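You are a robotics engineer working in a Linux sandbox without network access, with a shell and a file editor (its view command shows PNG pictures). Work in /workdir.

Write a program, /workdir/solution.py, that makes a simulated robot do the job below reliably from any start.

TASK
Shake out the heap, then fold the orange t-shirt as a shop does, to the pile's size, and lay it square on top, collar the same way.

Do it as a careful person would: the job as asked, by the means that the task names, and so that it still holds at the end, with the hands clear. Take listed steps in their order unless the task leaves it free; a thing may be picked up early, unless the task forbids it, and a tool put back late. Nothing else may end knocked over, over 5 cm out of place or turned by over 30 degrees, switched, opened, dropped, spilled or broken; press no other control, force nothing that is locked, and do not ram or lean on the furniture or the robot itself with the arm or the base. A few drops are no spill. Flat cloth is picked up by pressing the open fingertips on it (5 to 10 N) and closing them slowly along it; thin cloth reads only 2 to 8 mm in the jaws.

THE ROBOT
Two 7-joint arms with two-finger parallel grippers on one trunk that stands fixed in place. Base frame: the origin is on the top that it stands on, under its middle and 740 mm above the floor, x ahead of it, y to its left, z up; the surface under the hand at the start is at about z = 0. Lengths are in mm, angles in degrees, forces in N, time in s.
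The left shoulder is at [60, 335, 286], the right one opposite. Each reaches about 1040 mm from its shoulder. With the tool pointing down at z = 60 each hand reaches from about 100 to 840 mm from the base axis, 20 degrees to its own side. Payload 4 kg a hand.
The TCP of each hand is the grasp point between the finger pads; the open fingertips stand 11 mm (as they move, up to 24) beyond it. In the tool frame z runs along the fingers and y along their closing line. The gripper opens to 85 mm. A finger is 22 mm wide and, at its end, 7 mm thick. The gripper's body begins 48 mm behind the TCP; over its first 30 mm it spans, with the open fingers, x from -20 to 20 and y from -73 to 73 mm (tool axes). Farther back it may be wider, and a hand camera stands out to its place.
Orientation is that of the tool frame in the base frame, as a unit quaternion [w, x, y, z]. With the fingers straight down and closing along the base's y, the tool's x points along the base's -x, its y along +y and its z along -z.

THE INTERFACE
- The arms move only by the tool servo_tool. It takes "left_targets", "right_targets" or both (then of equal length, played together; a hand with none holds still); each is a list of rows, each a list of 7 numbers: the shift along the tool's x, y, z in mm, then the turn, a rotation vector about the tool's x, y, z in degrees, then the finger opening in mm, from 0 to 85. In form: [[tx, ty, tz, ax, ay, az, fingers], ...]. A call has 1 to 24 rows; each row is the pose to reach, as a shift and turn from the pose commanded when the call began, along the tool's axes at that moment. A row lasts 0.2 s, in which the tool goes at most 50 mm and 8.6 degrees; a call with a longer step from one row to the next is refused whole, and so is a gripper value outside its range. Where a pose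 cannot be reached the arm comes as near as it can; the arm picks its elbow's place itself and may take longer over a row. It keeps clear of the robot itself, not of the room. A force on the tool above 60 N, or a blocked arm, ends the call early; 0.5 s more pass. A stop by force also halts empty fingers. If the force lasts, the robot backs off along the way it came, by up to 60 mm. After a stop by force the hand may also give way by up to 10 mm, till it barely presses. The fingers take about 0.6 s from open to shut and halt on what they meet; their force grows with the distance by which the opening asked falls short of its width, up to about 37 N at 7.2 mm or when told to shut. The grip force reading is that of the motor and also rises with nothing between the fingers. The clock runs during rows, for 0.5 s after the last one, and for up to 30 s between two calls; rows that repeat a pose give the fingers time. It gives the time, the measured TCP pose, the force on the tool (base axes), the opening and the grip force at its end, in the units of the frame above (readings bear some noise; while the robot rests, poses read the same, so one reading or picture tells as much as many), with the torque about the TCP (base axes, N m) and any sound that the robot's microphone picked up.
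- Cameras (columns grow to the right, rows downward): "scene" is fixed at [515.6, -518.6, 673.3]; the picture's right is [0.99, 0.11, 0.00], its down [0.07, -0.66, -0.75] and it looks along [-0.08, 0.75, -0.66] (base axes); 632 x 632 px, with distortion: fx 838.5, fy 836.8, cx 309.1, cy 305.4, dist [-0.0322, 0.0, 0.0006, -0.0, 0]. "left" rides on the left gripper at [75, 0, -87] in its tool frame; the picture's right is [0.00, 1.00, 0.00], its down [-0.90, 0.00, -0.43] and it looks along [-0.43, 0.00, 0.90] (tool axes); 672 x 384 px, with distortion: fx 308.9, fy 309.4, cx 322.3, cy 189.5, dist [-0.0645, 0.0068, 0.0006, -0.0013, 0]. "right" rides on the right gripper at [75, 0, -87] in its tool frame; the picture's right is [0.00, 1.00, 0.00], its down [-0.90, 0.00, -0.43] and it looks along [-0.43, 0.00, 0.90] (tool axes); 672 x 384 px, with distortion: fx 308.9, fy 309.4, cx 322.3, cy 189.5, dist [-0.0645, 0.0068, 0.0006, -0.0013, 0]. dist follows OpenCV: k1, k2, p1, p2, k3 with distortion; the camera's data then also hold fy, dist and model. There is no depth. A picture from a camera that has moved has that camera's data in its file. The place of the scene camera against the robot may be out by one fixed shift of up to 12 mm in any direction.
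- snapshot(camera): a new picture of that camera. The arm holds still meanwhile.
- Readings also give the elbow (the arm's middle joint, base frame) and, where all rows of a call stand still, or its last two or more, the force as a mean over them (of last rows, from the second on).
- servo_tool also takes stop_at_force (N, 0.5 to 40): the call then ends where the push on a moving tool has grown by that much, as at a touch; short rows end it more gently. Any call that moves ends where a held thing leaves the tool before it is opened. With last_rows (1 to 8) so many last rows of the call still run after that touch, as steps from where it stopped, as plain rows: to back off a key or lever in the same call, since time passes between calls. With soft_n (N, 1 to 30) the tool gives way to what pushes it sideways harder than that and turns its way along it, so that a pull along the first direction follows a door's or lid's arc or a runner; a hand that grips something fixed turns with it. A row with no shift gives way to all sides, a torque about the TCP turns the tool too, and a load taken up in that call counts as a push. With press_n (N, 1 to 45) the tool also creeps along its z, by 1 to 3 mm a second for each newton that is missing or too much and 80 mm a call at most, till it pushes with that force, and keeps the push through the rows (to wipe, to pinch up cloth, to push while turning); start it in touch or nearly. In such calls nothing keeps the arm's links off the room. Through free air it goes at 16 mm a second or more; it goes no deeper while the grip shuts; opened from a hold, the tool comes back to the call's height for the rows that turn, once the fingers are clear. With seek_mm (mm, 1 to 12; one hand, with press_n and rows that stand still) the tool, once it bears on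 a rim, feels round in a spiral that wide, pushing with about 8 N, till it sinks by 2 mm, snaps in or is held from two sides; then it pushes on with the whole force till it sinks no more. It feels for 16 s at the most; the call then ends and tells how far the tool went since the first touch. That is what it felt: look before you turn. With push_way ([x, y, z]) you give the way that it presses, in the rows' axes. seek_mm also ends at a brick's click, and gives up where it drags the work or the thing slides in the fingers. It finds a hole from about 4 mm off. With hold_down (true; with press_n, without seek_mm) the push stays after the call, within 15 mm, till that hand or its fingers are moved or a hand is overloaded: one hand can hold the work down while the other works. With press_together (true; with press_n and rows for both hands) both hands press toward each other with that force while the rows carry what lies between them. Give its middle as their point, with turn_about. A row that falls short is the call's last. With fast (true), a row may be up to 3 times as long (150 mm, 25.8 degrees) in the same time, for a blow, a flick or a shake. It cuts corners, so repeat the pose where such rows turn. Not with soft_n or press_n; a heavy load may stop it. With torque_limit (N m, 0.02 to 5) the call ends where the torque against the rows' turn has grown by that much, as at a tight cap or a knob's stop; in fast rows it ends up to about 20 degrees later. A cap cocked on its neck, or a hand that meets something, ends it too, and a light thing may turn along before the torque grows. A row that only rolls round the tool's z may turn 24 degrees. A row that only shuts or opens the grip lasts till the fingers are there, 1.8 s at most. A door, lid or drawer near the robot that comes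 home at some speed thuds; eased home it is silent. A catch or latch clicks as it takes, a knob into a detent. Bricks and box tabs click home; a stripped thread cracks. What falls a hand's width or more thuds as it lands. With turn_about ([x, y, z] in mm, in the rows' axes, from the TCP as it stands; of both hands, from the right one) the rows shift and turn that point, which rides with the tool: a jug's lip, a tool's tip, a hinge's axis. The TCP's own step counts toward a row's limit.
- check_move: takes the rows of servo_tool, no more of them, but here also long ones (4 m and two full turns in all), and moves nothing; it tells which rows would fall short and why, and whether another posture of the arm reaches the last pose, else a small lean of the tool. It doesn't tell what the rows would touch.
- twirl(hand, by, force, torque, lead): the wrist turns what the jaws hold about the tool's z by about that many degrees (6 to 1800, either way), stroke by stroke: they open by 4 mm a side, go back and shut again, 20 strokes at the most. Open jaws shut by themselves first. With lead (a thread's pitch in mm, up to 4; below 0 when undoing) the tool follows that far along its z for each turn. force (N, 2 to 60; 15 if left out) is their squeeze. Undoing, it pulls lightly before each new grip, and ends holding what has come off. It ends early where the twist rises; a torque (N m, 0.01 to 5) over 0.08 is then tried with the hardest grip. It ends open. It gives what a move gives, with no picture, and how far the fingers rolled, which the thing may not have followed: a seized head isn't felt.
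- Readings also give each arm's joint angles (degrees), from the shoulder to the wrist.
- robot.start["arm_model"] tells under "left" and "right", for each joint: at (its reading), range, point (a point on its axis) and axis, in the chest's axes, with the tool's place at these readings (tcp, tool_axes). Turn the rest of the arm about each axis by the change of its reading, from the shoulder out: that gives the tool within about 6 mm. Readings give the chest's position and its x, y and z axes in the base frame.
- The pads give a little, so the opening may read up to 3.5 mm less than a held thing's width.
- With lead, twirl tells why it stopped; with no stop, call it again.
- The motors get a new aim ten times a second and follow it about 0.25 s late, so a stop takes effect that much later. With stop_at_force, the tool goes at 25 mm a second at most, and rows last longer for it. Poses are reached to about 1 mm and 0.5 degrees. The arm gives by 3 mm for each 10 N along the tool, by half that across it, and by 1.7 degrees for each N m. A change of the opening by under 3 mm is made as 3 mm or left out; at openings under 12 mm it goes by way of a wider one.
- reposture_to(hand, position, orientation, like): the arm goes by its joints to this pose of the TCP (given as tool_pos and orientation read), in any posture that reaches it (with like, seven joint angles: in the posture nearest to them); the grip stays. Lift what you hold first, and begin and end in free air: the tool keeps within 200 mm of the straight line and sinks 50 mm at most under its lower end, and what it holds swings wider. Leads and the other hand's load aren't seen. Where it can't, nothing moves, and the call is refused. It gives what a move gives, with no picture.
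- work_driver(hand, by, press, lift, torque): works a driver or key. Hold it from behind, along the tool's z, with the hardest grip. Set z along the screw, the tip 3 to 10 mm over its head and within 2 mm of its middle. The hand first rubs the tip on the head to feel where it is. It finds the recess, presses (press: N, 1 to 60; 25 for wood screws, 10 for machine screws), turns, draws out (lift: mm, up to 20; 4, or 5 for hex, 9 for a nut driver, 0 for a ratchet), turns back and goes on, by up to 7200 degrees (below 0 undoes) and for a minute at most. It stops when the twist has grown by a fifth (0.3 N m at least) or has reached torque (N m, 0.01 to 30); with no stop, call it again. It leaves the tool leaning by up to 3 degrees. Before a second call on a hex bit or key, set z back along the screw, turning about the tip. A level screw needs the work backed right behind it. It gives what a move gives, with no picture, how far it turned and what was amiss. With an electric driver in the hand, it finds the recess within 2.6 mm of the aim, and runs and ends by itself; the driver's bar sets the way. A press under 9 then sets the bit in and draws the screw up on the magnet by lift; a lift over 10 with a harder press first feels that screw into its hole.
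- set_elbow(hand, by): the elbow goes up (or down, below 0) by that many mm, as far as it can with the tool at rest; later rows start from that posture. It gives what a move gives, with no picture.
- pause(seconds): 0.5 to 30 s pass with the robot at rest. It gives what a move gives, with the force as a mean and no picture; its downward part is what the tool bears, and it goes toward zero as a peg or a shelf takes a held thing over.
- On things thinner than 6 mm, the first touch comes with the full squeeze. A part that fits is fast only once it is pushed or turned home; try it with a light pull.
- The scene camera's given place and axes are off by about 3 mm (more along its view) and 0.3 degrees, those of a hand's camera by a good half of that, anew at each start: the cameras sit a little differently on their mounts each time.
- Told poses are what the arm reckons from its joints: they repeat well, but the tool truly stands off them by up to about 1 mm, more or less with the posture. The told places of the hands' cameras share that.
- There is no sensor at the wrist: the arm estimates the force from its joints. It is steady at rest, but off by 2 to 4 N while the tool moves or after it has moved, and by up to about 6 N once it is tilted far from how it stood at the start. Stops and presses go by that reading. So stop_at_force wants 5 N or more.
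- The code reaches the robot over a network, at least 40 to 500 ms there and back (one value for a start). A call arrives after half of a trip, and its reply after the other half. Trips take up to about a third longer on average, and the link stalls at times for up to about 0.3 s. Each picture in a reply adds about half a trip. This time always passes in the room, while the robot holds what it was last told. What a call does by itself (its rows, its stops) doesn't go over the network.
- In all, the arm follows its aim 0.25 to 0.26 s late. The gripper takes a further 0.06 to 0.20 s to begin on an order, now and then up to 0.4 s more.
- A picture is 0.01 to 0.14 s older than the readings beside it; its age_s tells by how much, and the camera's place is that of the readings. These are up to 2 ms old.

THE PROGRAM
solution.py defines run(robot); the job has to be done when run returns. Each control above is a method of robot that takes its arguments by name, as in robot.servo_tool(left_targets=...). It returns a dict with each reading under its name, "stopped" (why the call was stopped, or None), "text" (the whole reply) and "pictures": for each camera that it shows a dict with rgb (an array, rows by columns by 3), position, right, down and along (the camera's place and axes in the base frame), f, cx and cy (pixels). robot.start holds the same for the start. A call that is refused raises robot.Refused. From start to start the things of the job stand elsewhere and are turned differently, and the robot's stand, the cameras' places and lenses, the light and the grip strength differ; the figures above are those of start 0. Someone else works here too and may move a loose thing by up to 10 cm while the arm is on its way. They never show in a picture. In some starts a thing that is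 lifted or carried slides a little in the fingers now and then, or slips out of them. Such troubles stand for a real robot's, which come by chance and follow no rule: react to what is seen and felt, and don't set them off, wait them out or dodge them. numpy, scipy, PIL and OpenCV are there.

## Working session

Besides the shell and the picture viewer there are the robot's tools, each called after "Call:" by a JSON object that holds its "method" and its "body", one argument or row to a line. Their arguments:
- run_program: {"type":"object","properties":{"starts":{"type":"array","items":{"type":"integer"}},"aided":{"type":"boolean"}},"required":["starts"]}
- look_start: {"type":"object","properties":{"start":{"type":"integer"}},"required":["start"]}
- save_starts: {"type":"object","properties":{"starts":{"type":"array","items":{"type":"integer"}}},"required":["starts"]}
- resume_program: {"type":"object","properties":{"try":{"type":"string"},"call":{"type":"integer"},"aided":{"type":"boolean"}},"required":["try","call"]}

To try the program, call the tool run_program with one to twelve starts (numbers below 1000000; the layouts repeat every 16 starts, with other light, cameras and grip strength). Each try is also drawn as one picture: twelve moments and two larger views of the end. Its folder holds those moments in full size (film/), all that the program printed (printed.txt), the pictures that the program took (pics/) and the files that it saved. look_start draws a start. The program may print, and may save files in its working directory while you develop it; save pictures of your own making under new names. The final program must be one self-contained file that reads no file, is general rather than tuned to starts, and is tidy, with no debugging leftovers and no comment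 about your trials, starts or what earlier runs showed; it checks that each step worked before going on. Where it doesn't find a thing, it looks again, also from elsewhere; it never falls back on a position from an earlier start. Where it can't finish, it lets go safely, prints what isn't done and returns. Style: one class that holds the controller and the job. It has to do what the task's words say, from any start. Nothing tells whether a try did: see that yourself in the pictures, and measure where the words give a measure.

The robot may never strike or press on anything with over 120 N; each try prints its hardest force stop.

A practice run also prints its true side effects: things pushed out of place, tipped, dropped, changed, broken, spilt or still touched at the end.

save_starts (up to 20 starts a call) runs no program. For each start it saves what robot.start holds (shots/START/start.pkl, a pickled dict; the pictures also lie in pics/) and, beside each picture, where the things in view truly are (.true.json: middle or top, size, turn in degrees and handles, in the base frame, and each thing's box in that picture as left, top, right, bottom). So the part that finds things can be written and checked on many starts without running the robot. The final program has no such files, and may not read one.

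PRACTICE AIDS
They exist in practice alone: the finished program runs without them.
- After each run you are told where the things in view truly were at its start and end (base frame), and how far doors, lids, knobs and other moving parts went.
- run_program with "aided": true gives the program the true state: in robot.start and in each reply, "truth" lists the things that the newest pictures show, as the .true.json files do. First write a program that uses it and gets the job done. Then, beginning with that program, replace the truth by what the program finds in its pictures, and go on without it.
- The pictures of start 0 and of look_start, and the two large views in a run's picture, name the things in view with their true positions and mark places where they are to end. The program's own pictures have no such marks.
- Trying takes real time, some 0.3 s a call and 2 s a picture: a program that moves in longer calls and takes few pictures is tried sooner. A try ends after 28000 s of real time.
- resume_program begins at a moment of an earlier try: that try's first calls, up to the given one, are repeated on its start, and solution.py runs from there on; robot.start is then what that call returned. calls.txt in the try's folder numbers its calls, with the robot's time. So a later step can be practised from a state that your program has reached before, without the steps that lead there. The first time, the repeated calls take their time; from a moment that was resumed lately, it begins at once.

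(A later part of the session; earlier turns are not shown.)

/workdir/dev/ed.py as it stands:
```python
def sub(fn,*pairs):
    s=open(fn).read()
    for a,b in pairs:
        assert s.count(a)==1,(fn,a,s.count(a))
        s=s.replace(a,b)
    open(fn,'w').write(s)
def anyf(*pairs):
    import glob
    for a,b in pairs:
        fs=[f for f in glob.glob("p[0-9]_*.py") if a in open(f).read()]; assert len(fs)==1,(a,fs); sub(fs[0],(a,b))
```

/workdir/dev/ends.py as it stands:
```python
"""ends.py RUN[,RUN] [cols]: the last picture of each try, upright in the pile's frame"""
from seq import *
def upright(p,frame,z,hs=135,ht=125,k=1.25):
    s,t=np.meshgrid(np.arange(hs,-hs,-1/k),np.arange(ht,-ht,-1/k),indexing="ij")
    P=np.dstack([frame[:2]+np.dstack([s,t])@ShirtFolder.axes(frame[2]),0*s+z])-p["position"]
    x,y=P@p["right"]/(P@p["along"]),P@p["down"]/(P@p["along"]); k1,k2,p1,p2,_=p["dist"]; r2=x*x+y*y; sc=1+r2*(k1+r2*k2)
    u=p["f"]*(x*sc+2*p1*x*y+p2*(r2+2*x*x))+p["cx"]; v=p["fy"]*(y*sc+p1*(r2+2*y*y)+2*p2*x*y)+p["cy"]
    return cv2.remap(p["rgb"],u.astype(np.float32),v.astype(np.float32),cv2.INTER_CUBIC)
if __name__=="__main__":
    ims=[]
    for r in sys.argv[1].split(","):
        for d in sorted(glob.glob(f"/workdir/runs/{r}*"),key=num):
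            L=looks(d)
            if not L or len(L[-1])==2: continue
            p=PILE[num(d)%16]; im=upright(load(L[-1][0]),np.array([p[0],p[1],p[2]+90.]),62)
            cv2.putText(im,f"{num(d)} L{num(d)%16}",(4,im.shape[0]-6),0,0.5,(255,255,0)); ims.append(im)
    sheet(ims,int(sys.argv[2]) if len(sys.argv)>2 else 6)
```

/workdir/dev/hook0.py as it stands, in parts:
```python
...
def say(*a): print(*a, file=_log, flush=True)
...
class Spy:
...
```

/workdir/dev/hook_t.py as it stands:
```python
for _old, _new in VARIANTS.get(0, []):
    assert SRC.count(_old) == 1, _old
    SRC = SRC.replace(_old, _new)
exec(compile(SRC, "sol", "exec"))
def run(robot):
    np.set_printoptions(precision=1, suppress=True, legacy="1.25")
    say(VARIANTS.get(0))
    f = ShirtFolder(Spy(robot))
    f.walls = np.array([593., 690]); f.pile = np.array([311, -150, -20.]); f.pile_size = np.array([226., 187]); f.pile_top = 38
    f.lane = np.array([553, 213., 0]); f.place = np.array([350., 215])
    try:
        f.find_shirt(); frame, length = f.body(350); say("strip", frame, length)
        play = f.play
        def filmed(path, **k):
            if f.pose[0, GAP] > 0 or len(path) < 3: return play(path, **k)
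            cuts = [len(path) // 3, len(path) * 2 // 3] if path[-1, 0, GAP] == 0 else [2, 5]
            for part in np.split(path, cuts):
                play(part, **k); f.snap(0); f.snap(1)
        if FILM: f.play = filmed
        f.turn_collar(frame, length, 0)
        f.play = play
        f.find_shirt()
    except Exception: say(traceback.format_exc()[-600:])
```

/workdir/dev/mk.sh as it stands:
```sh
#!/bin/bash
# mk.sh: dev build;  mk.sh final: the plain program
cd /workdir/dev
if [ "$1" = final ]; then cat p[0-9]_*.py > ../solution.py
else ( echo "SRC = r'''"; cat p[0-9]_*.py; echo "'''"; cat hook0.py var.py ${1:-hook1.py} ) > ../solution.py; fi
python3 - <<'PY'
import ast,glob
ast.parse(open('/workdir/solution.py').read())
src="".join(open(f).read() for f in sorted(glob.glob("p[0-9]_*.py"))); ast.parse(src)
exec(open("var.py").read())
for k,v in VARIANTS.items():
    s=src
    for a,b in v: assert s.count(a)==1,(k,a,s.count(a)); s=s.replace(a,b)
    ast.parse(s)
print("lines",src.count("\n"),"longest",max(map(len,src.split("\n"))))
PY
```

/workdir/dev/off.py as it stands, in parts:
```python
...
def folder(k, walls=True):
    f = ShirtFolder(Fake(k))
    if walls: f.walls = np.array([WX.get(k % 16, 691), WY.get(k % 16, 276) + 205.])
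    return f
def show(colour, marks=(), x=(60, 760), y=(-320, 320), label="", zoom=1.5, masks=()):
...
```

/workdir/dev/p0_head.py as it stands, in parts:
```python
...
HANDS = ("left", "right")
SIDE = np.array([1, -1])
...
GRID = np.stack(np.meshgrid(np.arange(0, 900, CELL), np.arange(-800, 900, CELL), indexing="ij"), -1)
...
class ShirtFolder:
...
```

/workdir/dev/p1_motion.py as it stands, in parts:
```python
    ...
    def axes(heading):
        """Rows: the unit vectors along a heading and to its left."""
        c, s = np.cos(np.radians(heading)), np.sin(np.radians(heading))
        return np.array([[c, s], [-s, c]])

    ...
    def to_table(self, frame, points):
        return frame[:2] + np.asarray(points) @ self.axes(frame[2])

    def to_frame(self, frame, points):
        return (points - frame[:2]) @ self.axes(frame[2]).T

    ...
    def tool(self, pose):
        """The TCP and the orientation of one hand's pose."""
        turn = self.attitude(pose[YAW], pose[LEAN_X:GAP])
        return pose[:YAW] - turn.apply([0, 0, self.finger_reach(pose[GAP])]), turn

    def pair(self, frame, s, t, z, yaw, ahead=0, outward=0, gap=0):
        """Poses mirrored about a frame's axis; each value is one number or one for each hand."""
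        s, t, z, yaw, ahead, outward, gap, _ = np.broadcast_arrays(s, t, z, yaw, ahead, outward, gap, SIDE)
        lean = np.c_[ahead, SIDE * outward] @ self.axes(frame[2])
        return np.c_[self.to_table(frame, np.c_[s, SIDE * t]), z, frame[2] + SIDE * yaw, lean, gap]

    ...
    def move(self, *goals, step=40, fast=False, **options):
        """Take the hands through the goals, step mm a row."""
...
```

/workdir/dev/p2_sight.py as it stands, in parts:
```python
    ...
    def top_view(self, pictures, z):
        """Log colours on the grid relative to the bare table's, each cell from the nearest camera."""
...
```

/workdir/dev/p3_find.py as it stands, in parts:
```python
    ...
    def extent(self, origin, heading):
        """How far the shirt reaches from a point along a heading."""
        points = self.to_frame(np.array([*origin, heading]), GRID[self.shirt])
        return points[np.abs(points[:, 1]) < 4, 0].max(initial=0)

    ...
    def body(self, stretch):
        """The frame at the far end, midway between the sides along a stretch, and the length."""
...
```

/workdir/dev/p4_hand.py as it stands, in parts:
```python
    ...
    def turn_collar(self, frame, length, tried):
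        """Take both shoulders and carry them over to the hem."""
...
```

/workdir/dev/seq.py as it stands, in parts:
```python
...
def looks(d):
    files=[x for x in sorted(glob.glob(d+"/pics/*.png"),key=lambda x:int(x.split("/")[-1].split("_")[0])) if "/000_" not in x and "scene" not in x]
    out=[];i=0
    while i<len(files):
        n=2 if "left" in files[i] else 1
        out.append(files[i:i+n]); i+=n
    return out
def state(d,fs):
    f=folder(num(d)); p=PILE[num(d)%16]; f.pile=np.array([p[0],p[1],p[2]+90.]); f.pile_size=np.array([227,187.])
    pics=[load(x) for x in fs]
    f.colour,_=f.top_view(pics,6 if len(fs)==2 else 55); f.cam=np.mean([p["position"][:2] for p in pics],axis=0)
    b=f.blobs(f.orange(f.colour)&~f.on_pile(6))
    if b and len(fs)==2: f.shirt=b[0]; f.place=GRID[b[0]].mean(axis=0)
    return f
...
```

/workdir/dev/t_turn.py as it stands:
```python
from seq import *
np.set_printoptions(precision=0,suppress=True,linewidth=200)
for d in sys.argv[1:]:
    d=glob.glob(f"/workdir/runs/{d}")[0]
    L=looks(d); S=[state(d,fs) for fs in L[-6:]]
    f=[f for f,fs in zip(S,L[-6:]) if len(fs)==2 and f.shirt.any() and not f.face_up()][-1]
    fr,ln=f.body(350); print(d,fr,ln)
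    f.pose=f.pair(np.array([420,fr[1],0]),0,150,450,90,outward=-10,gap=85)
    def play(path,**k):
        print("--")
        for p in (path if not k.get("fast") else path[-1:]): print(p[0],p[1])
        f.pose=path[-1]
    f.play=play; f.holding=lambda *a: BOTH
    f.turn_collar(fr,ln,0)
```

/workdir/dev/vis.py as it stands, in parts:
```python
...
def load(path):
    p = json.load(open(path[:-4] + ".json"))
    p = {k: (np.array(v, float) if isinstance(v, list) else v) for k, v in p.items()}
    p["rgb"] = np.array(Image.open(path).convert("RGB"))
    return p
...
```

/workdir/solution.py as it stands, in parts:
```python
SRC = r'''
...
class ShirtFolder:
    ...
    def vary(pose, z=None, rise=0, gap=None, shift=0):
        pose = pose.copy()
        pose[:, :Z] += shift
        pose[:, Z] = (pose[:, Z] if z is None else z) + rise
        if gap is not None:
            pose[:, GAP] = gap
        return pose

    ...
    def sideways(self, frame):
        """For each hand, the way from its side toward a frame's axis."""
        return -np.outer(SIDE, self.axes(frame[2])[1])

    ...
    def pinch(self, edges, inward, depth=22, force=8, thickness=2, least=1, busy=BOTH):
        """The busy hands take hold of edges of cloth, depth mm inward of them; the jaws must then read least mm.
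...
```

View /tmp/v.png

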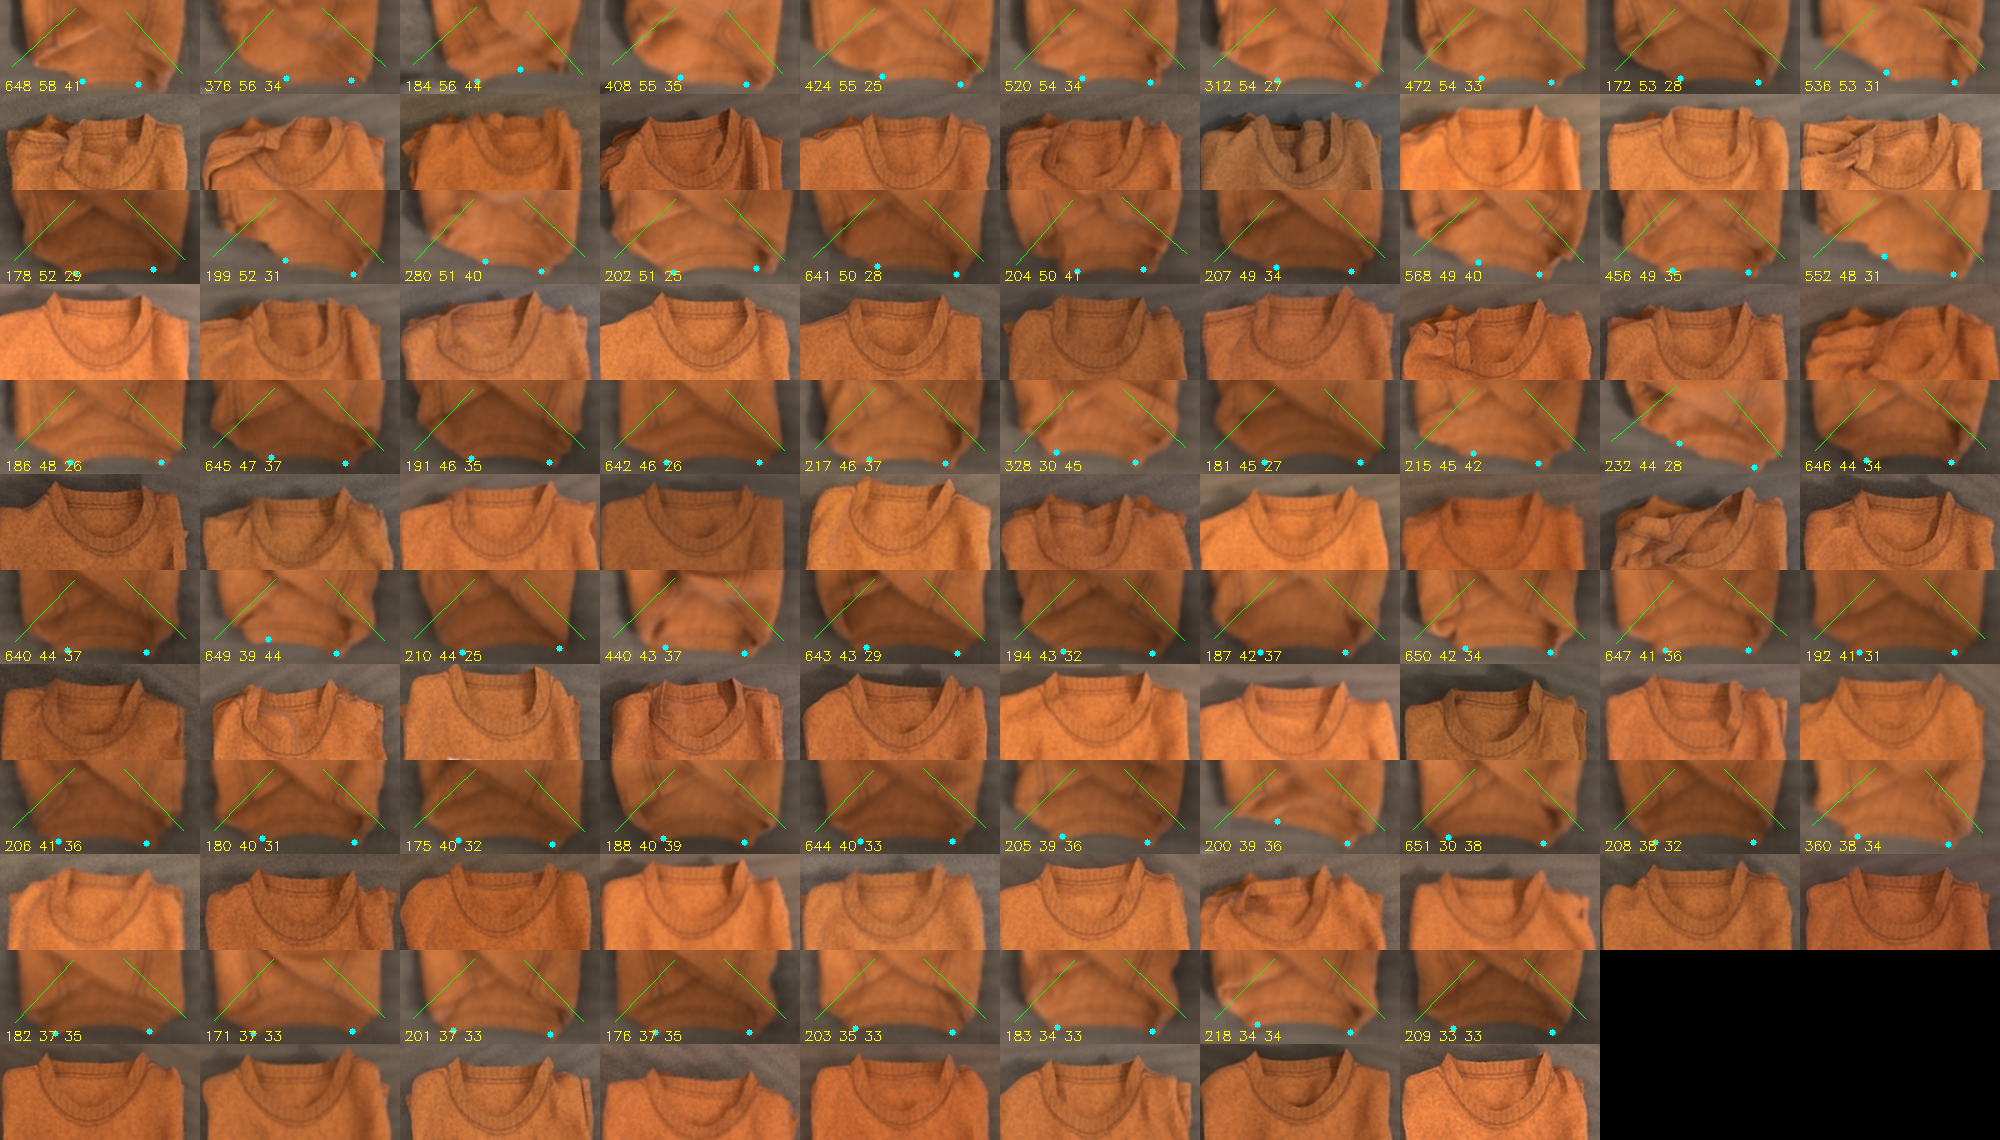

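```bash
cd /workdir/dev; cat > t_tips3.py <<'E'
from ends import *
D=pickle.load(open("/tmp/strips.pkl","rb")); R=[]
for d,c,m,pl,last in D:
    f=folder(num(d)); f.shirt=m; f.place=pl
    fr,L=f.body(350); q=f.to_frame(fr,GRID[m]); tips=[]
    for side in SIDE:
        h=q[side*q[:,1]>20]; tips.append(h[h[:,0]<h[:,0].min()+3].mean(axis=0))
    tips=np.array(tips); hs=fr[2]+135*SIDE; out=f.axes(hs)[0].T; r=[]
    for ins in (f.to_table(fr,[[75-L,25],[75-L,-25]]),f.to_table(fr,tips+[50,0])):
        reach=np.array([[f.extent(p,h)] for p,h in zip(ins,hs)]); g=f.to_frame(fr,ins+out*(reach-25))+[L,0]; r.append(g)
    R.append((np.ptp(r[1][:,1]),f"{num(d)} old {r[0].round().astype(int).tolist()} sep {np.ptp(r[0][:,1]):.0f} | new {r[1].round().astype(int).tolist()} sep {np.ptp(r[1][:,1]):.0f}",np.ptp(r[0][:,1])))
R.sort()
for r in R[:16]+R[-5:]: print(r[1])
print(np.percentile([r[0] for r in R],[0,10,50,90,100]),np.percentile([r[2] for r in R],[0,10,50,90,100]))
E
python t_tips3.py
```

```text
184 old [[56, 44], [50, -50]] sep 93 | new [[38, 35], [49, -49]] sep 83
204 old [[46, 54], [48, -52]] sep 106 | new [[39, 42], [44, -49]] sep 91
280 old [[56, 44], [45, -55]] sep 100 | new [[50, 39], [40, -53]] sep 91
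520 old [[50, 50], [46, -54]] sep 104 | new [[40, 41], [48, -54]] sep 95
376 old [[54, 46], [44, -56]] sep 101 | new [[44, 38], [46, -57]] sep 95
568 old [[48, 52], [43, -57]] sep 110 | new [[43, 42], [39, -54]] sep 95
408 old [[52, 48], [41, -59]] sep 106 | new [[41, 38], [42, -59]] sep 97
536 old [[56, 44], [40, -60]] sep 104 | new [[52, 37], [45, -61]] sep 98
191 old [[50, 50], [44, -56]] sep 106 | new [[42, 42], [44, -57]] sep 99
210 old [[50, 50], [48, -52]] sep 102 | new [[42, 46], [62, -53]] sep 99
649 old [[50, 50], [44, -56]] sep 106 | new [[49, 50], [38, -50]] sep 100
199 old [[55, 45], [42, -58]] sep 103 | new [[54, 40], [46, -61]] sep 100
648 old [[49, 51], [41, -59]] sep 110 | new [[38, 43], [39, -57]] sep 101
215 old [[44, 56], [44, -56]] sep 112 | new [[40, 50], [38, -52]] sep 102
172 old [[46, 54], [42, -58]] sep 112 | new [[38, 42], [50, -61]] sep 102
647 old [[44, 56], [48, -52]] sep 108 | new [[41, 50], [47, -52]] sep 102
192 old [[42, 58], [38, -62]] sep 119 | new [[39, 53], [42, -64]] sep 116
175 old [[43, 57], [38, -62]] sep 119 | new [[40, 53], [40, -65]] sep 118
176 old [[40, 60], [40, -60]] sep 120 | new [[39, 59], [41, -59]] sep 118
182 old [[42, 58], [38, -62]] sep 120 | new [[41, 57], [38, -62]] sep 119
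171 old [[39, 61], [39, -61]] sep 123 | new [[38, 60], [42, -62]] sep 122
[ 83.22612961  96.82298025 105.94399082 115.52843672 122.30953937] [ 93.3362807  103.55382908 111.79617544 119.48079136 122.5611129 ]
```

```bash
cd /workdir/dev; python3 - <<'E'
from ed import anyf
anyf(('''    def box(self, frame):''','''    def collar_corners(self, frame):
        """How far the collar's two corners lie behind the hem's frame, and how far beside its axis."""
        points = self.to_frame(frame, GRID[self.shirt])
        halves = [np.abs(points[side * points[:, 1] > 20]) for side in SIDE]
        return np.array([half[half[:, 0] > half[:, 0].max() - 3].mean(axis=0) for half in halves]).T

    def box(self, frame):'''),
('''    def turn_collar(self, frame, length, tried):
        """Take both shoulders and carry them over to the hem."""
        inside = self.pair(frame, 75 - length, 25, 0, 45, ahead=-13, outward=-13)
''','''    def turn_collar(self, frame, tried):
        """Take both shoulders, so near the collar that it cannot flop back, and carry them over to the hem."""
        behind, beside = self.collar_corners(frame)
        inside = self.pair(frame, 50 - behind, beside, 0, 45, ahead=-15, outward=-15)
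'''),
("(min(34, self.walls[X] - 15 - frame[X]) - length) / 2","(min(33, self.walls[X] - 16 - frame[X]) - behind.max()) / 2"),
("-min(28, 14 + 36 * share)","-min(28, 16 + 36 * share)"),
("frame, length = self.body(350)\n            lower","frame = self.body(350)[0]\n            lower"),
("self.turn_collar, frame, length, tried","self.turn_collar, frame, tried"))
E
sed -i 's/f.turn_collar(frame, length, 0)/f.turn_collar(frame, 0)/' hook_t.py; sed -i 's/f.turn_collar(fr,ln,0)/f.turn_collar(fr,0)/' t_turn.py; bash mk.sh hook_t.py
```

```text
lines 851 longest 115
```

Call:
{"method": "resume_program", "body": {
  "try": "033_start648",
  "call": 73,
  "aided": true
}}

```text
start 648: the program ran to its end; ended at 183 s after 30 calls; force stops 0; side effects: none; picture: runs/035_start648/film.png
truly, at the start (base frame, mm): orange t-shirt middle [470.0, 251.0, 32.0], its own corners (two of the hem, then the upper outer ends) [[393.0, 229.0, 1.0], [463.0, 253.0, 1.0], [540.0, 165.0, 1.0], [399.0, 314.0, 1.0]], the middle of its top edge [557.0, 247.0, 5.0], 20% lying open; yellow plug middle [336.0, 476.0, 6.0], turned -179.0 degrees; yellow plug middle [294.0, 476.0, 6.0], turned -1.0 degrees; yellow lead middle [315.0, 558.0, 3.0]; blue plug middle [261.0, 476.0, 6.0], turned -179.0 degrees; folded orange t-shirt middle [310.0, -152.0, 31.0], turned -110.0 degrees; folded orange t-shirt middle [319.0, -149.0, 10.0], turned -113.0 degrees; blue plug middle [219.0, 476.0, 6.0], turned -1.0 degrees; blue lead middle [240.0, 558.0, 3.0]
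truly, at the end (base frame, mm): orange t-shirt middle [458.0, 222.0, 16.0], its own corners (two of the hem, then the upper outer ends) [[547.0, 235.0, 3.0], [550.0, 198.0, 4.0], [444.0, 252.0, 5.0], [480.0, 183.0, 16.0]], the middle of its top edge [571.0, 200.0, 9.0], 26% lying open
```

```bash
cd /workdir/dev; grep -E "STOP|Error" ../runs/035_start648/log.txt | cut -c1-300; grep truth ../runs/035_start648/log.txt | tail -1; cat > filmv.py <<'E'
import sys,glob
from PIL import Image, ImageDraw
W=Image.new("RGB",(4*400,320*(len(sys.argv)-1)))
for j,r in enumerate(sys.argv[1:]):
    d=glob.glob(f"/workdir/runs/{r}*")[0]
    fs=[x for x in sorted(glob.glob(d+"/pics/*left.png"),key=lambda x:int(x.split("/")[-1].split("_")[0]))]
    for k,f in enumerate([fs[-7],fs[-6],fs[-5],fs[-2]]):
        im=Image.open(f).convert("RGB").crop((170,0,570,320)); ImageDraw.Draw(im).text((4,4),d[-12:]+" "+f.split("/")[-1],fill="yellow"); W.paste(im,(k*400,j*320))
W.save("/tmp/v.png")
E
python filmv.py 034 035
```

```text
   truth {'centre': [458, 222, 16], 'corners': [[366, 140, 19], [569, 135, 8], [573, 299, 4], [374, 314, 18]], 'top_z': 50, 'own_corners': [[547, 235, 3], [550, 198, 4], [444, 252, 5], [480, 183, 16]], 'lies_open': 0.26, 'neck': [571, 200, 9]}
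```

View /tmp/v.png

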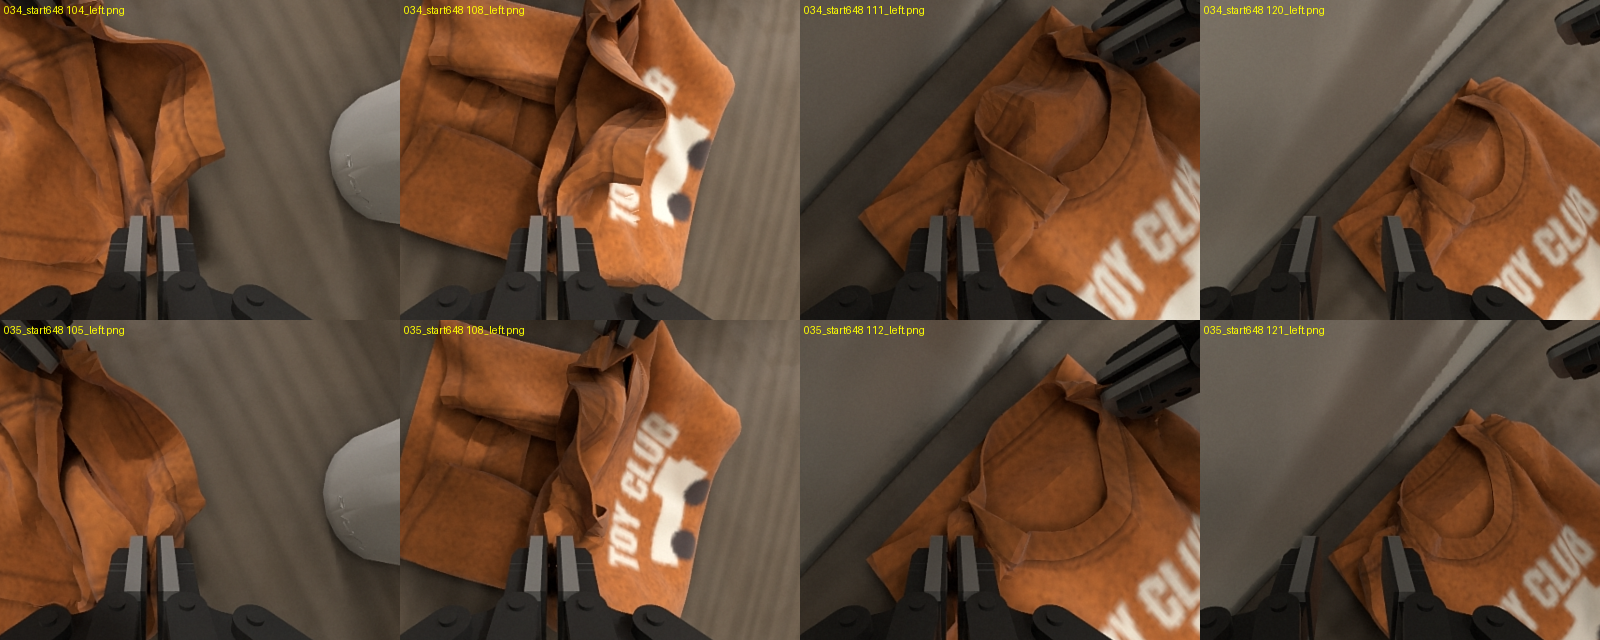

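```bash
cd /workdir/dev; cat > var.py <<'E'
FILM = True
VARIANTS = {0: [("50 - behind", "40 - behind")]}
E
bash mk.sh hook_t.py
```

```text
lines 851 longest 115
```

Call:
{"method": "resume_program", "body": {
  "try": "033_start648",
  "call": 73,
  "aided": true
}}

```text
start 648: the program ran to its end; ended at 184 s after 30 calls; force stops 0; side effects: none; picture: runs/036_start648/film.png
truly, at the start (base frame, mm): orange t-shirt middle [470.0, 251.0, 32.0], its own corners (two of the hem, then the upper outer ends) [[393.0, 229.0, 1.0], [463.0, 253.0, 1.0], [540.0, 165.0, 1.0], [399.0, 314.0, 1.0]], the middle of its top edge [557.0, 247.0, 5.0], 20% lying open; yellow plug middle [336.0, 476.0, 6.0], turned -179.0 degrees; yellow plug middle [294.0, 476.0, 6.0], turned -1.0 degrees; yellow lead middle [315.0, 558.0, 3.0]; blue plug middle [261.0, 476.0, 6.0], turned -179.0 degrees; folded orange t-shirt middle [310.0, -152.0, 31.0], turned -110.0 degrees; folded orange t-shirt middle [319.0, -149.0, 10.0], turned -113.0 degrees; blue plug middle [219.0, 476.0, 6.0], turned -1.0 degrees; blue lead middle [240.0, 558.0, 3.0]
truly, at the end (base frame, mm): orange t-shirt middle [453.0, 219.0, 15.0], its own corners (two of the hem, then the upper outer ends) [[541.0, 236.0, 4.0], [547.0, 200.0, 4.0], [453.0, 248.0, 9.0], [479.0, 183.0, 21.0]], the middle of its top edge [569.0, 201.0, 7.0], 27% lying open
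```

```bash
cd /workdir/dev; grep -E "STOP|Error" ../runs/036_start648/log.txt | cut -c1-300; grep truth ../runs/036_start648/log.txt | tail -1; grep "n=1 " ../runs/03[456]_start648/log.txt | cut -c1-220; cat > filmv.py <<'E'
from ends import *
from PIL import Image, ImageDraw
W=Image.new("RGB",(5*400,320*(len(sys.argv)-1)))
for j,r in enumerate(sys.argv[1:]):
    d=glob.glob(f"/workdir/runs/{r}*")[0]
    fs=[x for x in sorted(glob.glob(d+"/pics/*left.png"),key=lambda x:int(x.split("/")[-1].split("_")[0]))]
    for k,f in enumerate([fs[-7],fs[-6],fs[-5],fs[-2]]):
        im=Image.open(f).convert("RGB").crop((170,0,570,320)); ImageDraw.Draw(im).text((4,4),d[-12:]+" "+f.split("/")[-1],fill="yellow"); W.paste(im,(k*400,j*320))
    f=state(d,looks(d)[-1]); c,_=f.top_view([load(x) for x in looks(d)[-1]],20); m=f.place
    W.paste(Image.fromarray(show(c,x=(m[0]-125,m[0]+125),y=(m[1]-125,m[1]+125),zoom=2.5)),(1600,j*320))
W.save("/tmp/v.png")
E
python filmv.py 034 035 036
```

```text
   truth {'centre': [453, 219, 15], 'corners': [[375, 319, 11], [364, 134, 18], [567, 136, 4], [566, 301, 5]], 'top_z': 48, 'own_corners': [[541, 236, 4], [547, 200, 4], [453, 248, 9], [479, 183, 21]], 'lies_open': 0.27, 'neck': [569, 201, 7]}
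../runs/034_start648/log.txt:#7 [50s t=163.2] servo turn_collar/pinch/filmed n=1 | 198,298,38 F0,-2,0 w4.0 E237,580,574 J-53,47,-32,141,3,27,152 | 179,169,38 F1,2,-1 w4.8 E227,-101,597 J55,43,-21,113,20,8,45 
../runs/035_start648/log.txt:#7 [40s t=162.8] servo turn_collar/pinch/filmed n=1 | 188,292,38 F-2,0,0 w4.0 E240,592,562 J-54,50,-32,141,5,27,151 | 177,171,39 F1,1,-1 w4.4 E243,-108,592 J52,44,-24,114,16,6,51 
../runs/036_start648/log.txt:#7 [36s t=163.0] servo turn_collar/pinch/filmed n=1 | 184,287,37 F-2,-1,0 w4.0 E253,588,557 J-52,50,-31,141,4,28,152 | 172,176,39 F0,0,-1 w4.0 E236,-102,593 J54,44,-23,113,16,6,49 
```

View /tmp/v.png

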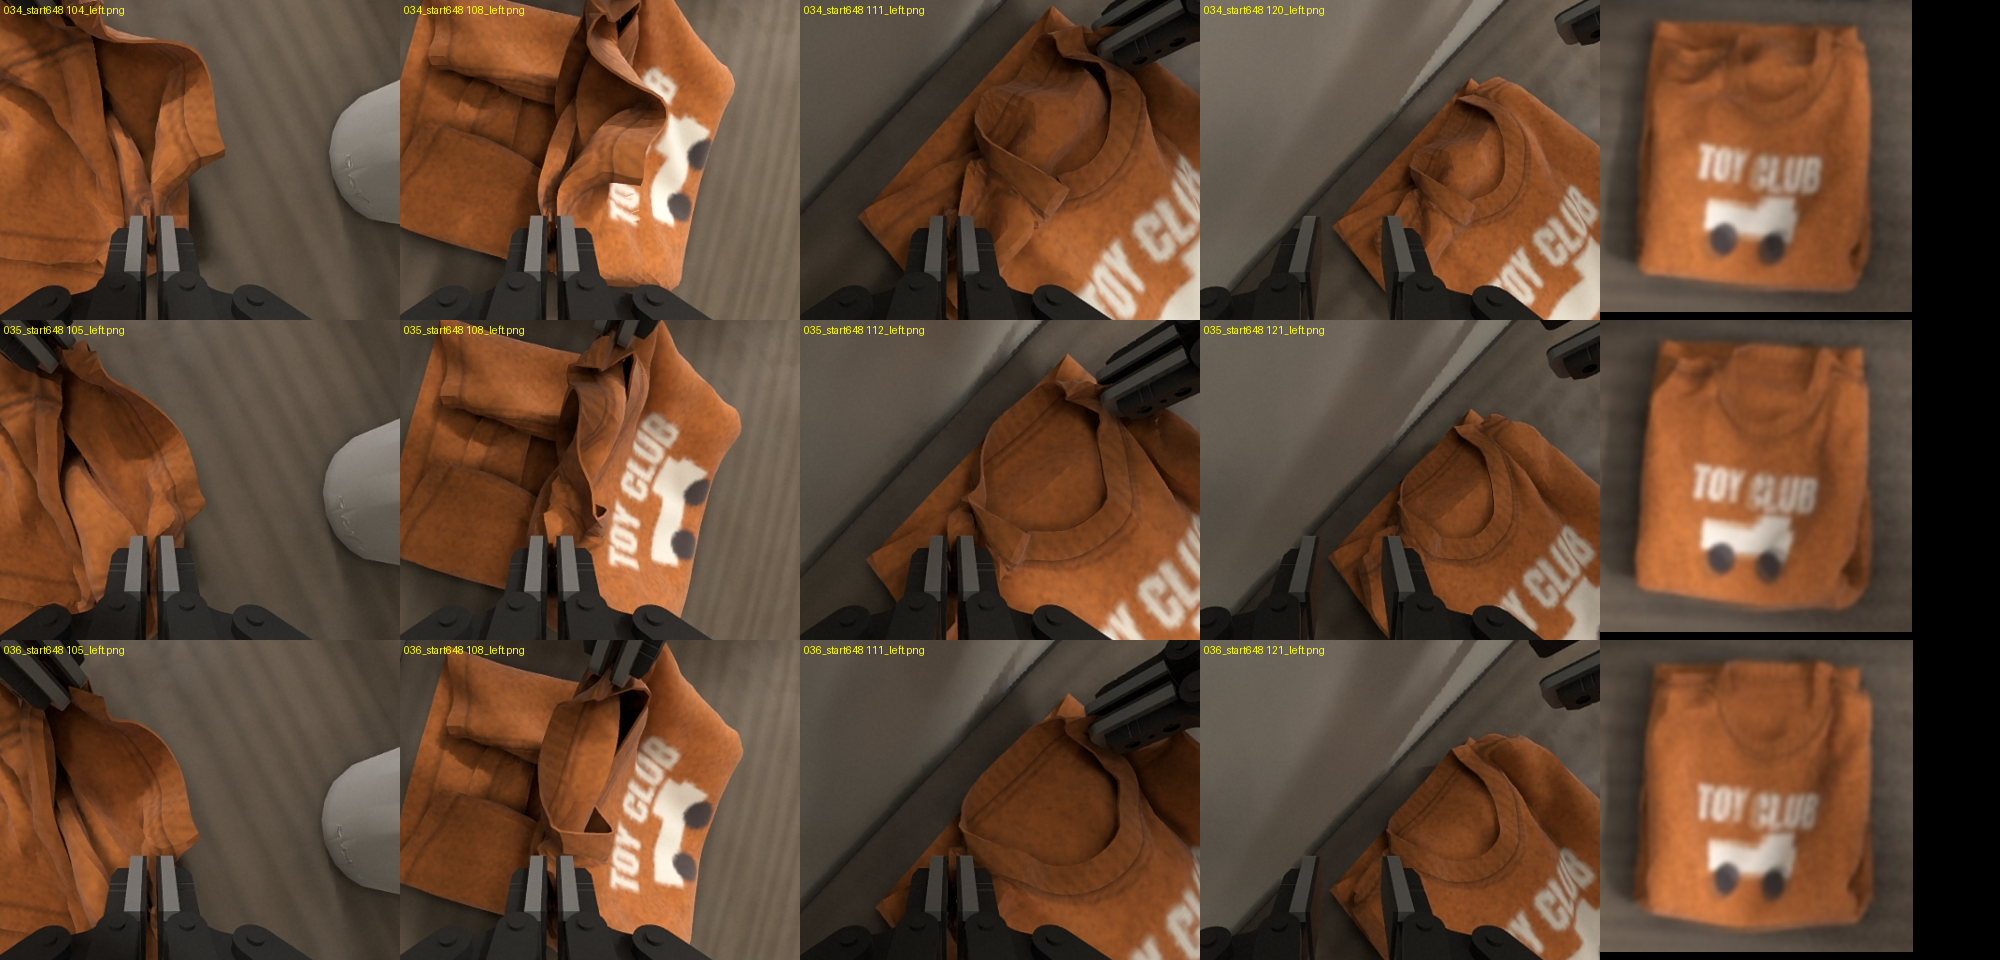

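```bash
cd /workdir/dev; python3 - <<'E'
from ed import anyf
anyf(("50 - behind","42 - behind"))
E
cat > var.py <<'E'
VARIANTS = {}
E
cat > hook_c.py <<'E'
exec(compile(SRC, "sol", "exec"))
def run(robot):
    f = ShirtFolder(Spy(robot)); f.walls = np.array([593., 690]); fr = np.array([330., 180, 0])
    try:
        for yaw, ahead, out in ((45, -15, -15), (51, -14, -18.6), (64, -14, -23.7), (90, -14, -28), (135, 20, -28)):
            f.move(f.pair(fr, 0, 56, 170, yaw, ahead, out))
            rows = {}
            for i, hand in enumerate(HANDS):
                o, st = f.tool(f.pose[i])
                rows[hand + "_targets"] = [[*map(float, st.inv().apply([0, -SIDE[i] * d, 0])), 0, 0, 0, 0] for d in range(2, 42, 2)]
            say(yaw, ahead, out, robot.check_move(**rows)["text"][:600])
    except Exception: say(traceback.format_exc()[-600:])
E
bash mk.sh hook_c.py; sed -i 's/tips+\[50,0\]/tips+[42,0]/' t_tips3.py; python t_tips3.py | sed -n '1,6p;$p'
```

```text
lines 851 longest 115
184 old [[56, 44], [50, -50]] sep 93 | new [[35, 30], [42, -48]] sep 78
204 old [[46, 54], [48, -52]] sep 106 | new [[38, 35], [38, -46]] sep 82
280 old [[56, 44], [45, -55]] sep 100 | new [[47, 34], [35, -50]] sep 83
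568 old [[48, 52], [43, -57]] sep 110 | new [[42, 35], [35, -50]] sep 85
520 old [[50, 50], [46, -54]] sep 104 | new [[36, 37], [42, -52]] sep 89
376 old [[54, 46], [44, -56]] sep 101 | new [[40, 34], [40, -55]] sep 89
[ 78.1577402   90.2129336   98.26590748 108.01817693 115.28911813] [ 93.3362807  103.55382908 111.79617544 119.48079136 122.5611129 ]
```

Call:
{"method": "resume_program", "body": {
  "try": "033_start648",
  "call": 73,
  "aided": true
}}

```text
start 648: the program ran to its end; ended at 162 s after 10 calls; force stops 0; side effects: none; picture: runs/037_start648/film.png
truly, at the start (base frame, mm): orange t-shirt middle [470.0, 251.0, 32.0], its own corners (two of the hem, then the upper outer ends) [[393.0, 229.0, 1.0], [463.0, 253.0, 1.0], [540.0, 165.0, 1.0], [399.0, 314.0, 1.0]], the middle of its top edge [557.0, 247.0, 5.0], 20% lying open; yellow plug middle [336.0, 476.0, 6.0], turned -179.0 degrees; yellow plug middle [294.0, 476.0, 6.0], turned -1.0 degrees; yellow lead middle [315.0, 558.0, 3.0]; blue plug middle [261.0, 476.0, 6.0], turned -179.0 degrees; folded orange t-shirt middle [310.0, -152.0, 31.0], turned -110.0 degrees; folded orange t-shirt middle [319.0, -149.0, 10.0], turned -113.0 degrees; blue plug middle [219.0, 476.0, 6.0], turned -1.0 degrees; blue lead middle [240.0, 558.0, 3.0]
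truly, at the end (base frame, mm): orange t-shirt middle [338.0, 228.0, 10.0], its own corners (two of the hem, then the upper outer ends) [[537.0, 242.0, 13.0], [543.0, 199.0, 8.0], [250.0, 292.0, 20.0], [234.0, 183.0, 11.0]], the middle of its top edge [138.0, 220.0, 2.0], 48% lying open; yellow plug middle [336.0, 476.0, 6.0], turned -179.0 degrees; yellow plug middle [294.0, 476.0, 6.0], turned -1.0 degrees; blue plug middle [261.0, 476.0, 6.0], turned -179.0 degrees; folded orange t-shirt middle [310.0, -152.0, 31.0], turned -110.0 degrees; blue plug middle [219.0, 476.0, 6.0], turned -1.0 degrees; folded orange t-shirt middle [319.0, -149.0, 10.0], turned -113.0 degrees; black plug middle [186.0, 476.0, 6.0], turned -179.0 degrees; black plug middle [144.0, 476.0, 6.0], turned -1.0 degrees; red plug middle [111.0, 476.0, 6.0], turned -179.0 degrees; yellow lead middle [315.0, 558.0, 3.0]; blue lead middle [240.0, 558.0, 3.0]; red plug middle [69.0, 476.0, 6.0], turned -1.0 degrees; black lead middle [165.0, 558.0, 3.0]; red lead middle [90.0, 558.0, 3.0]
```

```bash
cd /workdir; cut -c1-700 runs/037_start648/log.txt
```

```text
#1 [3s t=155.7] servo _run_code n=8 | 336,241,194 F0,2,1 w0.0 E181,350,688 J-7,17,-10,114,-14,64,140 | 335,119,193 F1,0,0 w0.0 E316,-232,605 J22,41,-42,84,5,59,78 
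45 -15 -15 every row is in reach
#2 [5s t=156.8] servo _run_code n=2 | 336,242,194 F0,-2,2 w0.0 E177,355,689 J-10,17,-9,116,-18,63,140 | 335,117,193 F1,1,-1 w0.0 E309,-244,614 J21,39,-41,88,3,54,74 
51 -14 -18.6 every row is in reach
#3 [6s t=157.8] servo _run_code n=2 | 336,245,193 F0,-3,1 w0.0 E183,362,687 J-12,18,-7,117,-23,64,135 | 334,115,192 F0,2,0 w0.0 E306,-263,621 J17,38,-41,93,-3,47,68 
64 -14 -23.7 every row is in reach
#4 [8s t=159.3] servo _run_code n=4 | 336,246,193 F0,-2,0 w0.0 E192,364,684 J-12,19,-2,117,-27,66,116 | 334,112,192 F0,1,-1 w0.0 E296,-270,629 J16,36,-38,97,-13,43,53 
90 -14 -28 every row is in reach
#5 [12s t=161.9] servo _run_code n=9 | 324,247,192 F1,-2,1 w0.0 E66,337,707 J-16,1,2,142,-51,43,104 | 321,113,191 F1,2,0 w0.0 E108,-203,684 J72,19,12,121,-4,7,-12 
135 20 -28 every row is in reach
```

```bash
cd /workdir/dev; cat > hook_c.py <<'E'
exec(compile(SRC, "sol", "exec"))
def run(robot):
    f = ShirtFolder(Spy(robot)); f.walls = np.array([593., 690]); fr = np.array([330., 180, 0])
    for yaw, ahead, out in ((45, -15, -15), (51, -14, -18.6), (64, -14, -23.7), (90, -14, -28), (135, 20, -28)):
        try:
            f.move(f.pair(fr, 0, 52, 170, yaw, ahead, out))
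            f.move(f.pair(fr, 0, 28, 170, yaw, ahead, out), step=2, stop_at_force=6)
        except RuntimeError: pass
        say("=>", yaw, ahead, out, round(np.ptp(f.pose[:, Y])))
    f.move(f.pair(fr, 0, 100, 200, 135, 20, -28))
E
bash mk.sh hook_c.py
```

```text
lines 851 longest 115
```

Call:
{"method": "resume_program", "body": {
  "try": "033_start648",
  "call": 73,
  "aided": true
}}

```text
start 648: the program ran to its end; ended at 177 s after 11 calls; force stops 0; side effects: none; picture: runs/038_start648/film.png
truly, at the start (base frame, mm): orange t-shirt middle [470.0, 251.0, 32.0], its own corners (two of the hem, then the upper outer ends) [[393.0, 229.0, 1.0], [463.0, 253.0, 1.0], [540.0, 165.0, 1.0], [399.0, 314.0, 1.0]], the middle of its top edge [557.0, 247.0, 5.0], 20% lying open; yellow plug middle [336.0, 476.0, 6.0], turned -179.0 degrees; yellow plug middle [294.0, 476.0, 6.0], turned -1.0 degrees; yellow lead middle [315.0, 558.0, 3.0]; blue plug middle [261.0, 476.0, 6.0], turned -179.0 degrees; folded orange t-shirt middle [310.0, -152.0, 31.0], turned -110.0 degrees; folded orange t-shirt middle [319.0, -149.0, 10.0], turned -113.0 degrees; blue plug middle [219.0, 476.0, 6.0], turned -1.0 degrees; blue lead middle [240.0, 558.0, 3.0]
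truly, at the end (base frame, mm): orange t-shirt middle [338.0, 228.0, 10.0], its own corners (two of the hem, then the upper outer ends) [[537.0, 242.0, 13.0], [543.0, 199.0, 8.0], [250.0, 292.0, 20.0], [234.0, 183.0, 11.0]], the middle of its top edge [138.0, 220.0, 2.0], 48% lying open; yellow plug middle [336.0, 476.0, 6.0], turned -179.0 degrees; yellow plug middle [294.0, 476.0, 6.0], turned -1.0 degrees; blue plug middle [261.0, 476.0, 6.0], turned -179.0 degrees; folded orange t-shirt middle [310.0, -152.0, 31.0], turned -110.0 degrees; blue plug middle [219.0, 476.0, 6.0], turned -1.0 degrees; folded orange t-shirt middle [319.0, -149.0, 10.0], turned -113.0 degrees; black plug middle [186.0, 476.0, 6.0], turned -179.0 degrees; black plug middle [144.0, 476.0, 6.0], turned -1.0 degrees; yellow lead middle [315.0, 558.0, 3.0]; red plug middle [111.0, 476.0, 6.0], turned -179.0 degrees; blue lead middle [240.0, 558.0, 3.0]; red plug middle [69.0, 476.0, 6.0], turned -1.0 degrees; black lead middle [165.0, 558.0, 3.0]; red lead middle [90.0, 558.0, 3.0]
```

```bash
cd /workdir; grep -E "=>|STOP" runs/038_start648/log.txt | cut -c1-330
```

```text
#2 [6s t=158.6] servo _run_code n=12 | 337,221,194 F1,1,1 w0.0 E182,347,688 J-6,17,-12,114,-15,63,138 | 336,136,193 F0,-1,0 w0.0 E319,-220,599 J24,43,-41,81,6,60,76 STOP stopped in row 10 (right hand): the force on the tool changed by as much as was asked (hand on the other arm); the commanded pose now lies on the row's line, as
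=> 45 -15 -15 72
#4 [11s t=162.0] servo _run_code n=12 | 336,225,193 F0,-1,0 w0.0 E179,351,689 J-7,17,-11,116,-18,62,136 | 335,136,193 F1,0,0 w0.0 E310,-228,608 J24,41,-40,84,4,56,72 STOP stopped in row 9 (left hand): the force on the tool changed by as much as was asked (hand on the other arm); the commanded pose now lies on the row's line, as 
=> 51 -14 -18.6 73
#6 [16s t=166.2] servo _run_code n=12 | 336,221,191 F0,1,0 w0.0 E185,357,687 J-10,18,-9,117,-23,62,131 | 336,138,192 F0,-2,0 w0.0 E309,-244,614 J20,39,-40,90,-2,48,66 STOP stopped in row 12 (left hand): the force on the tool changed by as much as was asked (hand on the other arm); the commanded pose now lies on the row's line, a
=> 64 -14 -23.7 62
=> 90 -14 -28 56
=> 135 20 -28 56
```

```bash
cd /workdir/dev; python3 - <<'E'
from ed import anyf
anyf(("ahead=-15, outward=-15","ahead=-16, outward=-16"),
("-min(28, 16 + 36 * share)","-min(28, 18 + 36 * share)"),
('''        self.pinch(self.vary(inside, shift=outward * reach), -outward, 25 + 4 * tried, 9 + 2 * tried, 4, 1.4)
''','''        depth = 25 + 4 * tried
        crowding = max(0, CAMERA_ROOM - beside.sum() - np.sum(reach - depth) / np.sqrt(2))
        edges = self.vary(inside, shift=outward * reach - self.sideways(frame) * crowding / 2)
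        self.pinch(edges, -outward, depth, 9 + 2 * tried, 4, 1.4)
'''),
('''COLUMN_RADIUS = 47
''','''CAMERA_ROOM = 84  # between the grips of hands whose cameras face each other
COLUMN_RADIUS = 47
'''))
E
bash mk.sh final; python t_turn.py 033_start648 025_start184 | awk 'NR<20 || (NR>50 && NR<72)'; cp ../solution.py old/final039.py
```

```text
lines 855 longest 115
/workdir/runs/033_start648 [565. 220.  -3.] 424.8640075295804
--
[164. 289.  72.  49. -25. -30.  35.] [160. 172.  69. -48. -11.  20.  35.]
--
[164. 289.  46.  49. -25. -30.  35.] [160. 172.  43. -48. -11.  20.  35.]
[164. 289.  21.  49. -25. -30.  35.] [160. 172.  18. -48. -11.  20.  35.]
[164. 289.  13.  49. -25. -30.  35.] [160. 172.  10. -48. -11.  20.  35.]
[164. 289.   9.  49. -25. -30.  35.] [160. 172.   6. -48. -11.  20.  35.]
[164. 289.   7.  49. -25. -30.  35.] [160. 172.   4. -48. -11.  20.  35.]
--
[164. 289.   4.  49. -25. -30.  35.] [160. 172.   1. -48. -11.  20.  35.]
[166. 287.   4.  48. -24. -30.  30.] [162. 174.   1. -48. -11.  21.  30.]
[168. 285.   4.  47. -23. -29.  24.] [164. 176.   1. -48. -10.  22.  24.]
[170. 283.   4.  48. -23. -32.  18.] [166. 178.   1. -48.  -9.  23.  18.]
[171. 281.   4.  49. -22. -34.  13.] [168. 180.   1. -48.  -7.  24.  13.]
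[176. 277.   4.  48. -20. -34.   0.] [173. 184.   3. -48.  -7.  24.   0.]
[176. 277.   4.  48. -20. -34.   0.] [173. 184.   3. -48.  -7.  24.   0.]
--
[176. 277.  16.  48. -21. -34.   0.] [173. 184.  15. -48.  -7.  24.   0.]
/workdir/runs/025_start184 [529. 227.  -4.] 427.66138211322357
--
[128. 298.  82.  41. -37.  15.  35.] [128. 189.  69. -49. -11.  21.  35.]
--
[128. 298.  57.  41. -37.  15.  35.] [128. 189.  43. -49. -11.  21.  35.]
[128. 298.  31.  41. -37.  15.  35.] [128. 189.  18. -49. -11.  21.  35.]
[128. 298.  23.  41. -37.  15.  35.] [128. 189.  10. -49. -11.  21.  35.]
[128. 298.  19.  41. -37.  15.  35.] [128. 189.   6. -49. -11.  21.  35.]
[128. 298.  17.  41. -37.  15.  35.] [128. 189.   4. -49. -11.  21.  35.]
--
[128. 298.  15.  41. -37.  15.  35.] [128. 189.   1. -49. -11.  21.  35.]
[130. 296.  13.  41. -36.  14.  30.] [130. 191.   1. -49. -10.  21.  30.]
[131. 294.  11.  41. -36.   9.  24.] [132. 193.   1. -49.  -9.  22.  24.]
[133. 292.   9.  41. -35.   7.  18.] [134. 195.   1. -49.  -8.  23.  18.]
[135. 290.   8.  41. -35.   4.  13.] [137. 196.   1. -49.  -6.  25.  13.]
[137. 287.   6.  41. -34.   0.   6.] [139. 198.   2. -49.  -6.  25.   6.]
[139. 285.   5.  41. -33.  -4.   0.] [141. 201.   3. -49.  -6.  25.   0.]
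[139. 285.   5.  41. -33.  -4.   0.] [141. 201.   3. -49.  -6.  25.   0.]
--
[139. 285.  17.  41. -33.  -4.   0.] [141. 201.  15. -49.  -6.  25.   0.]
--
```

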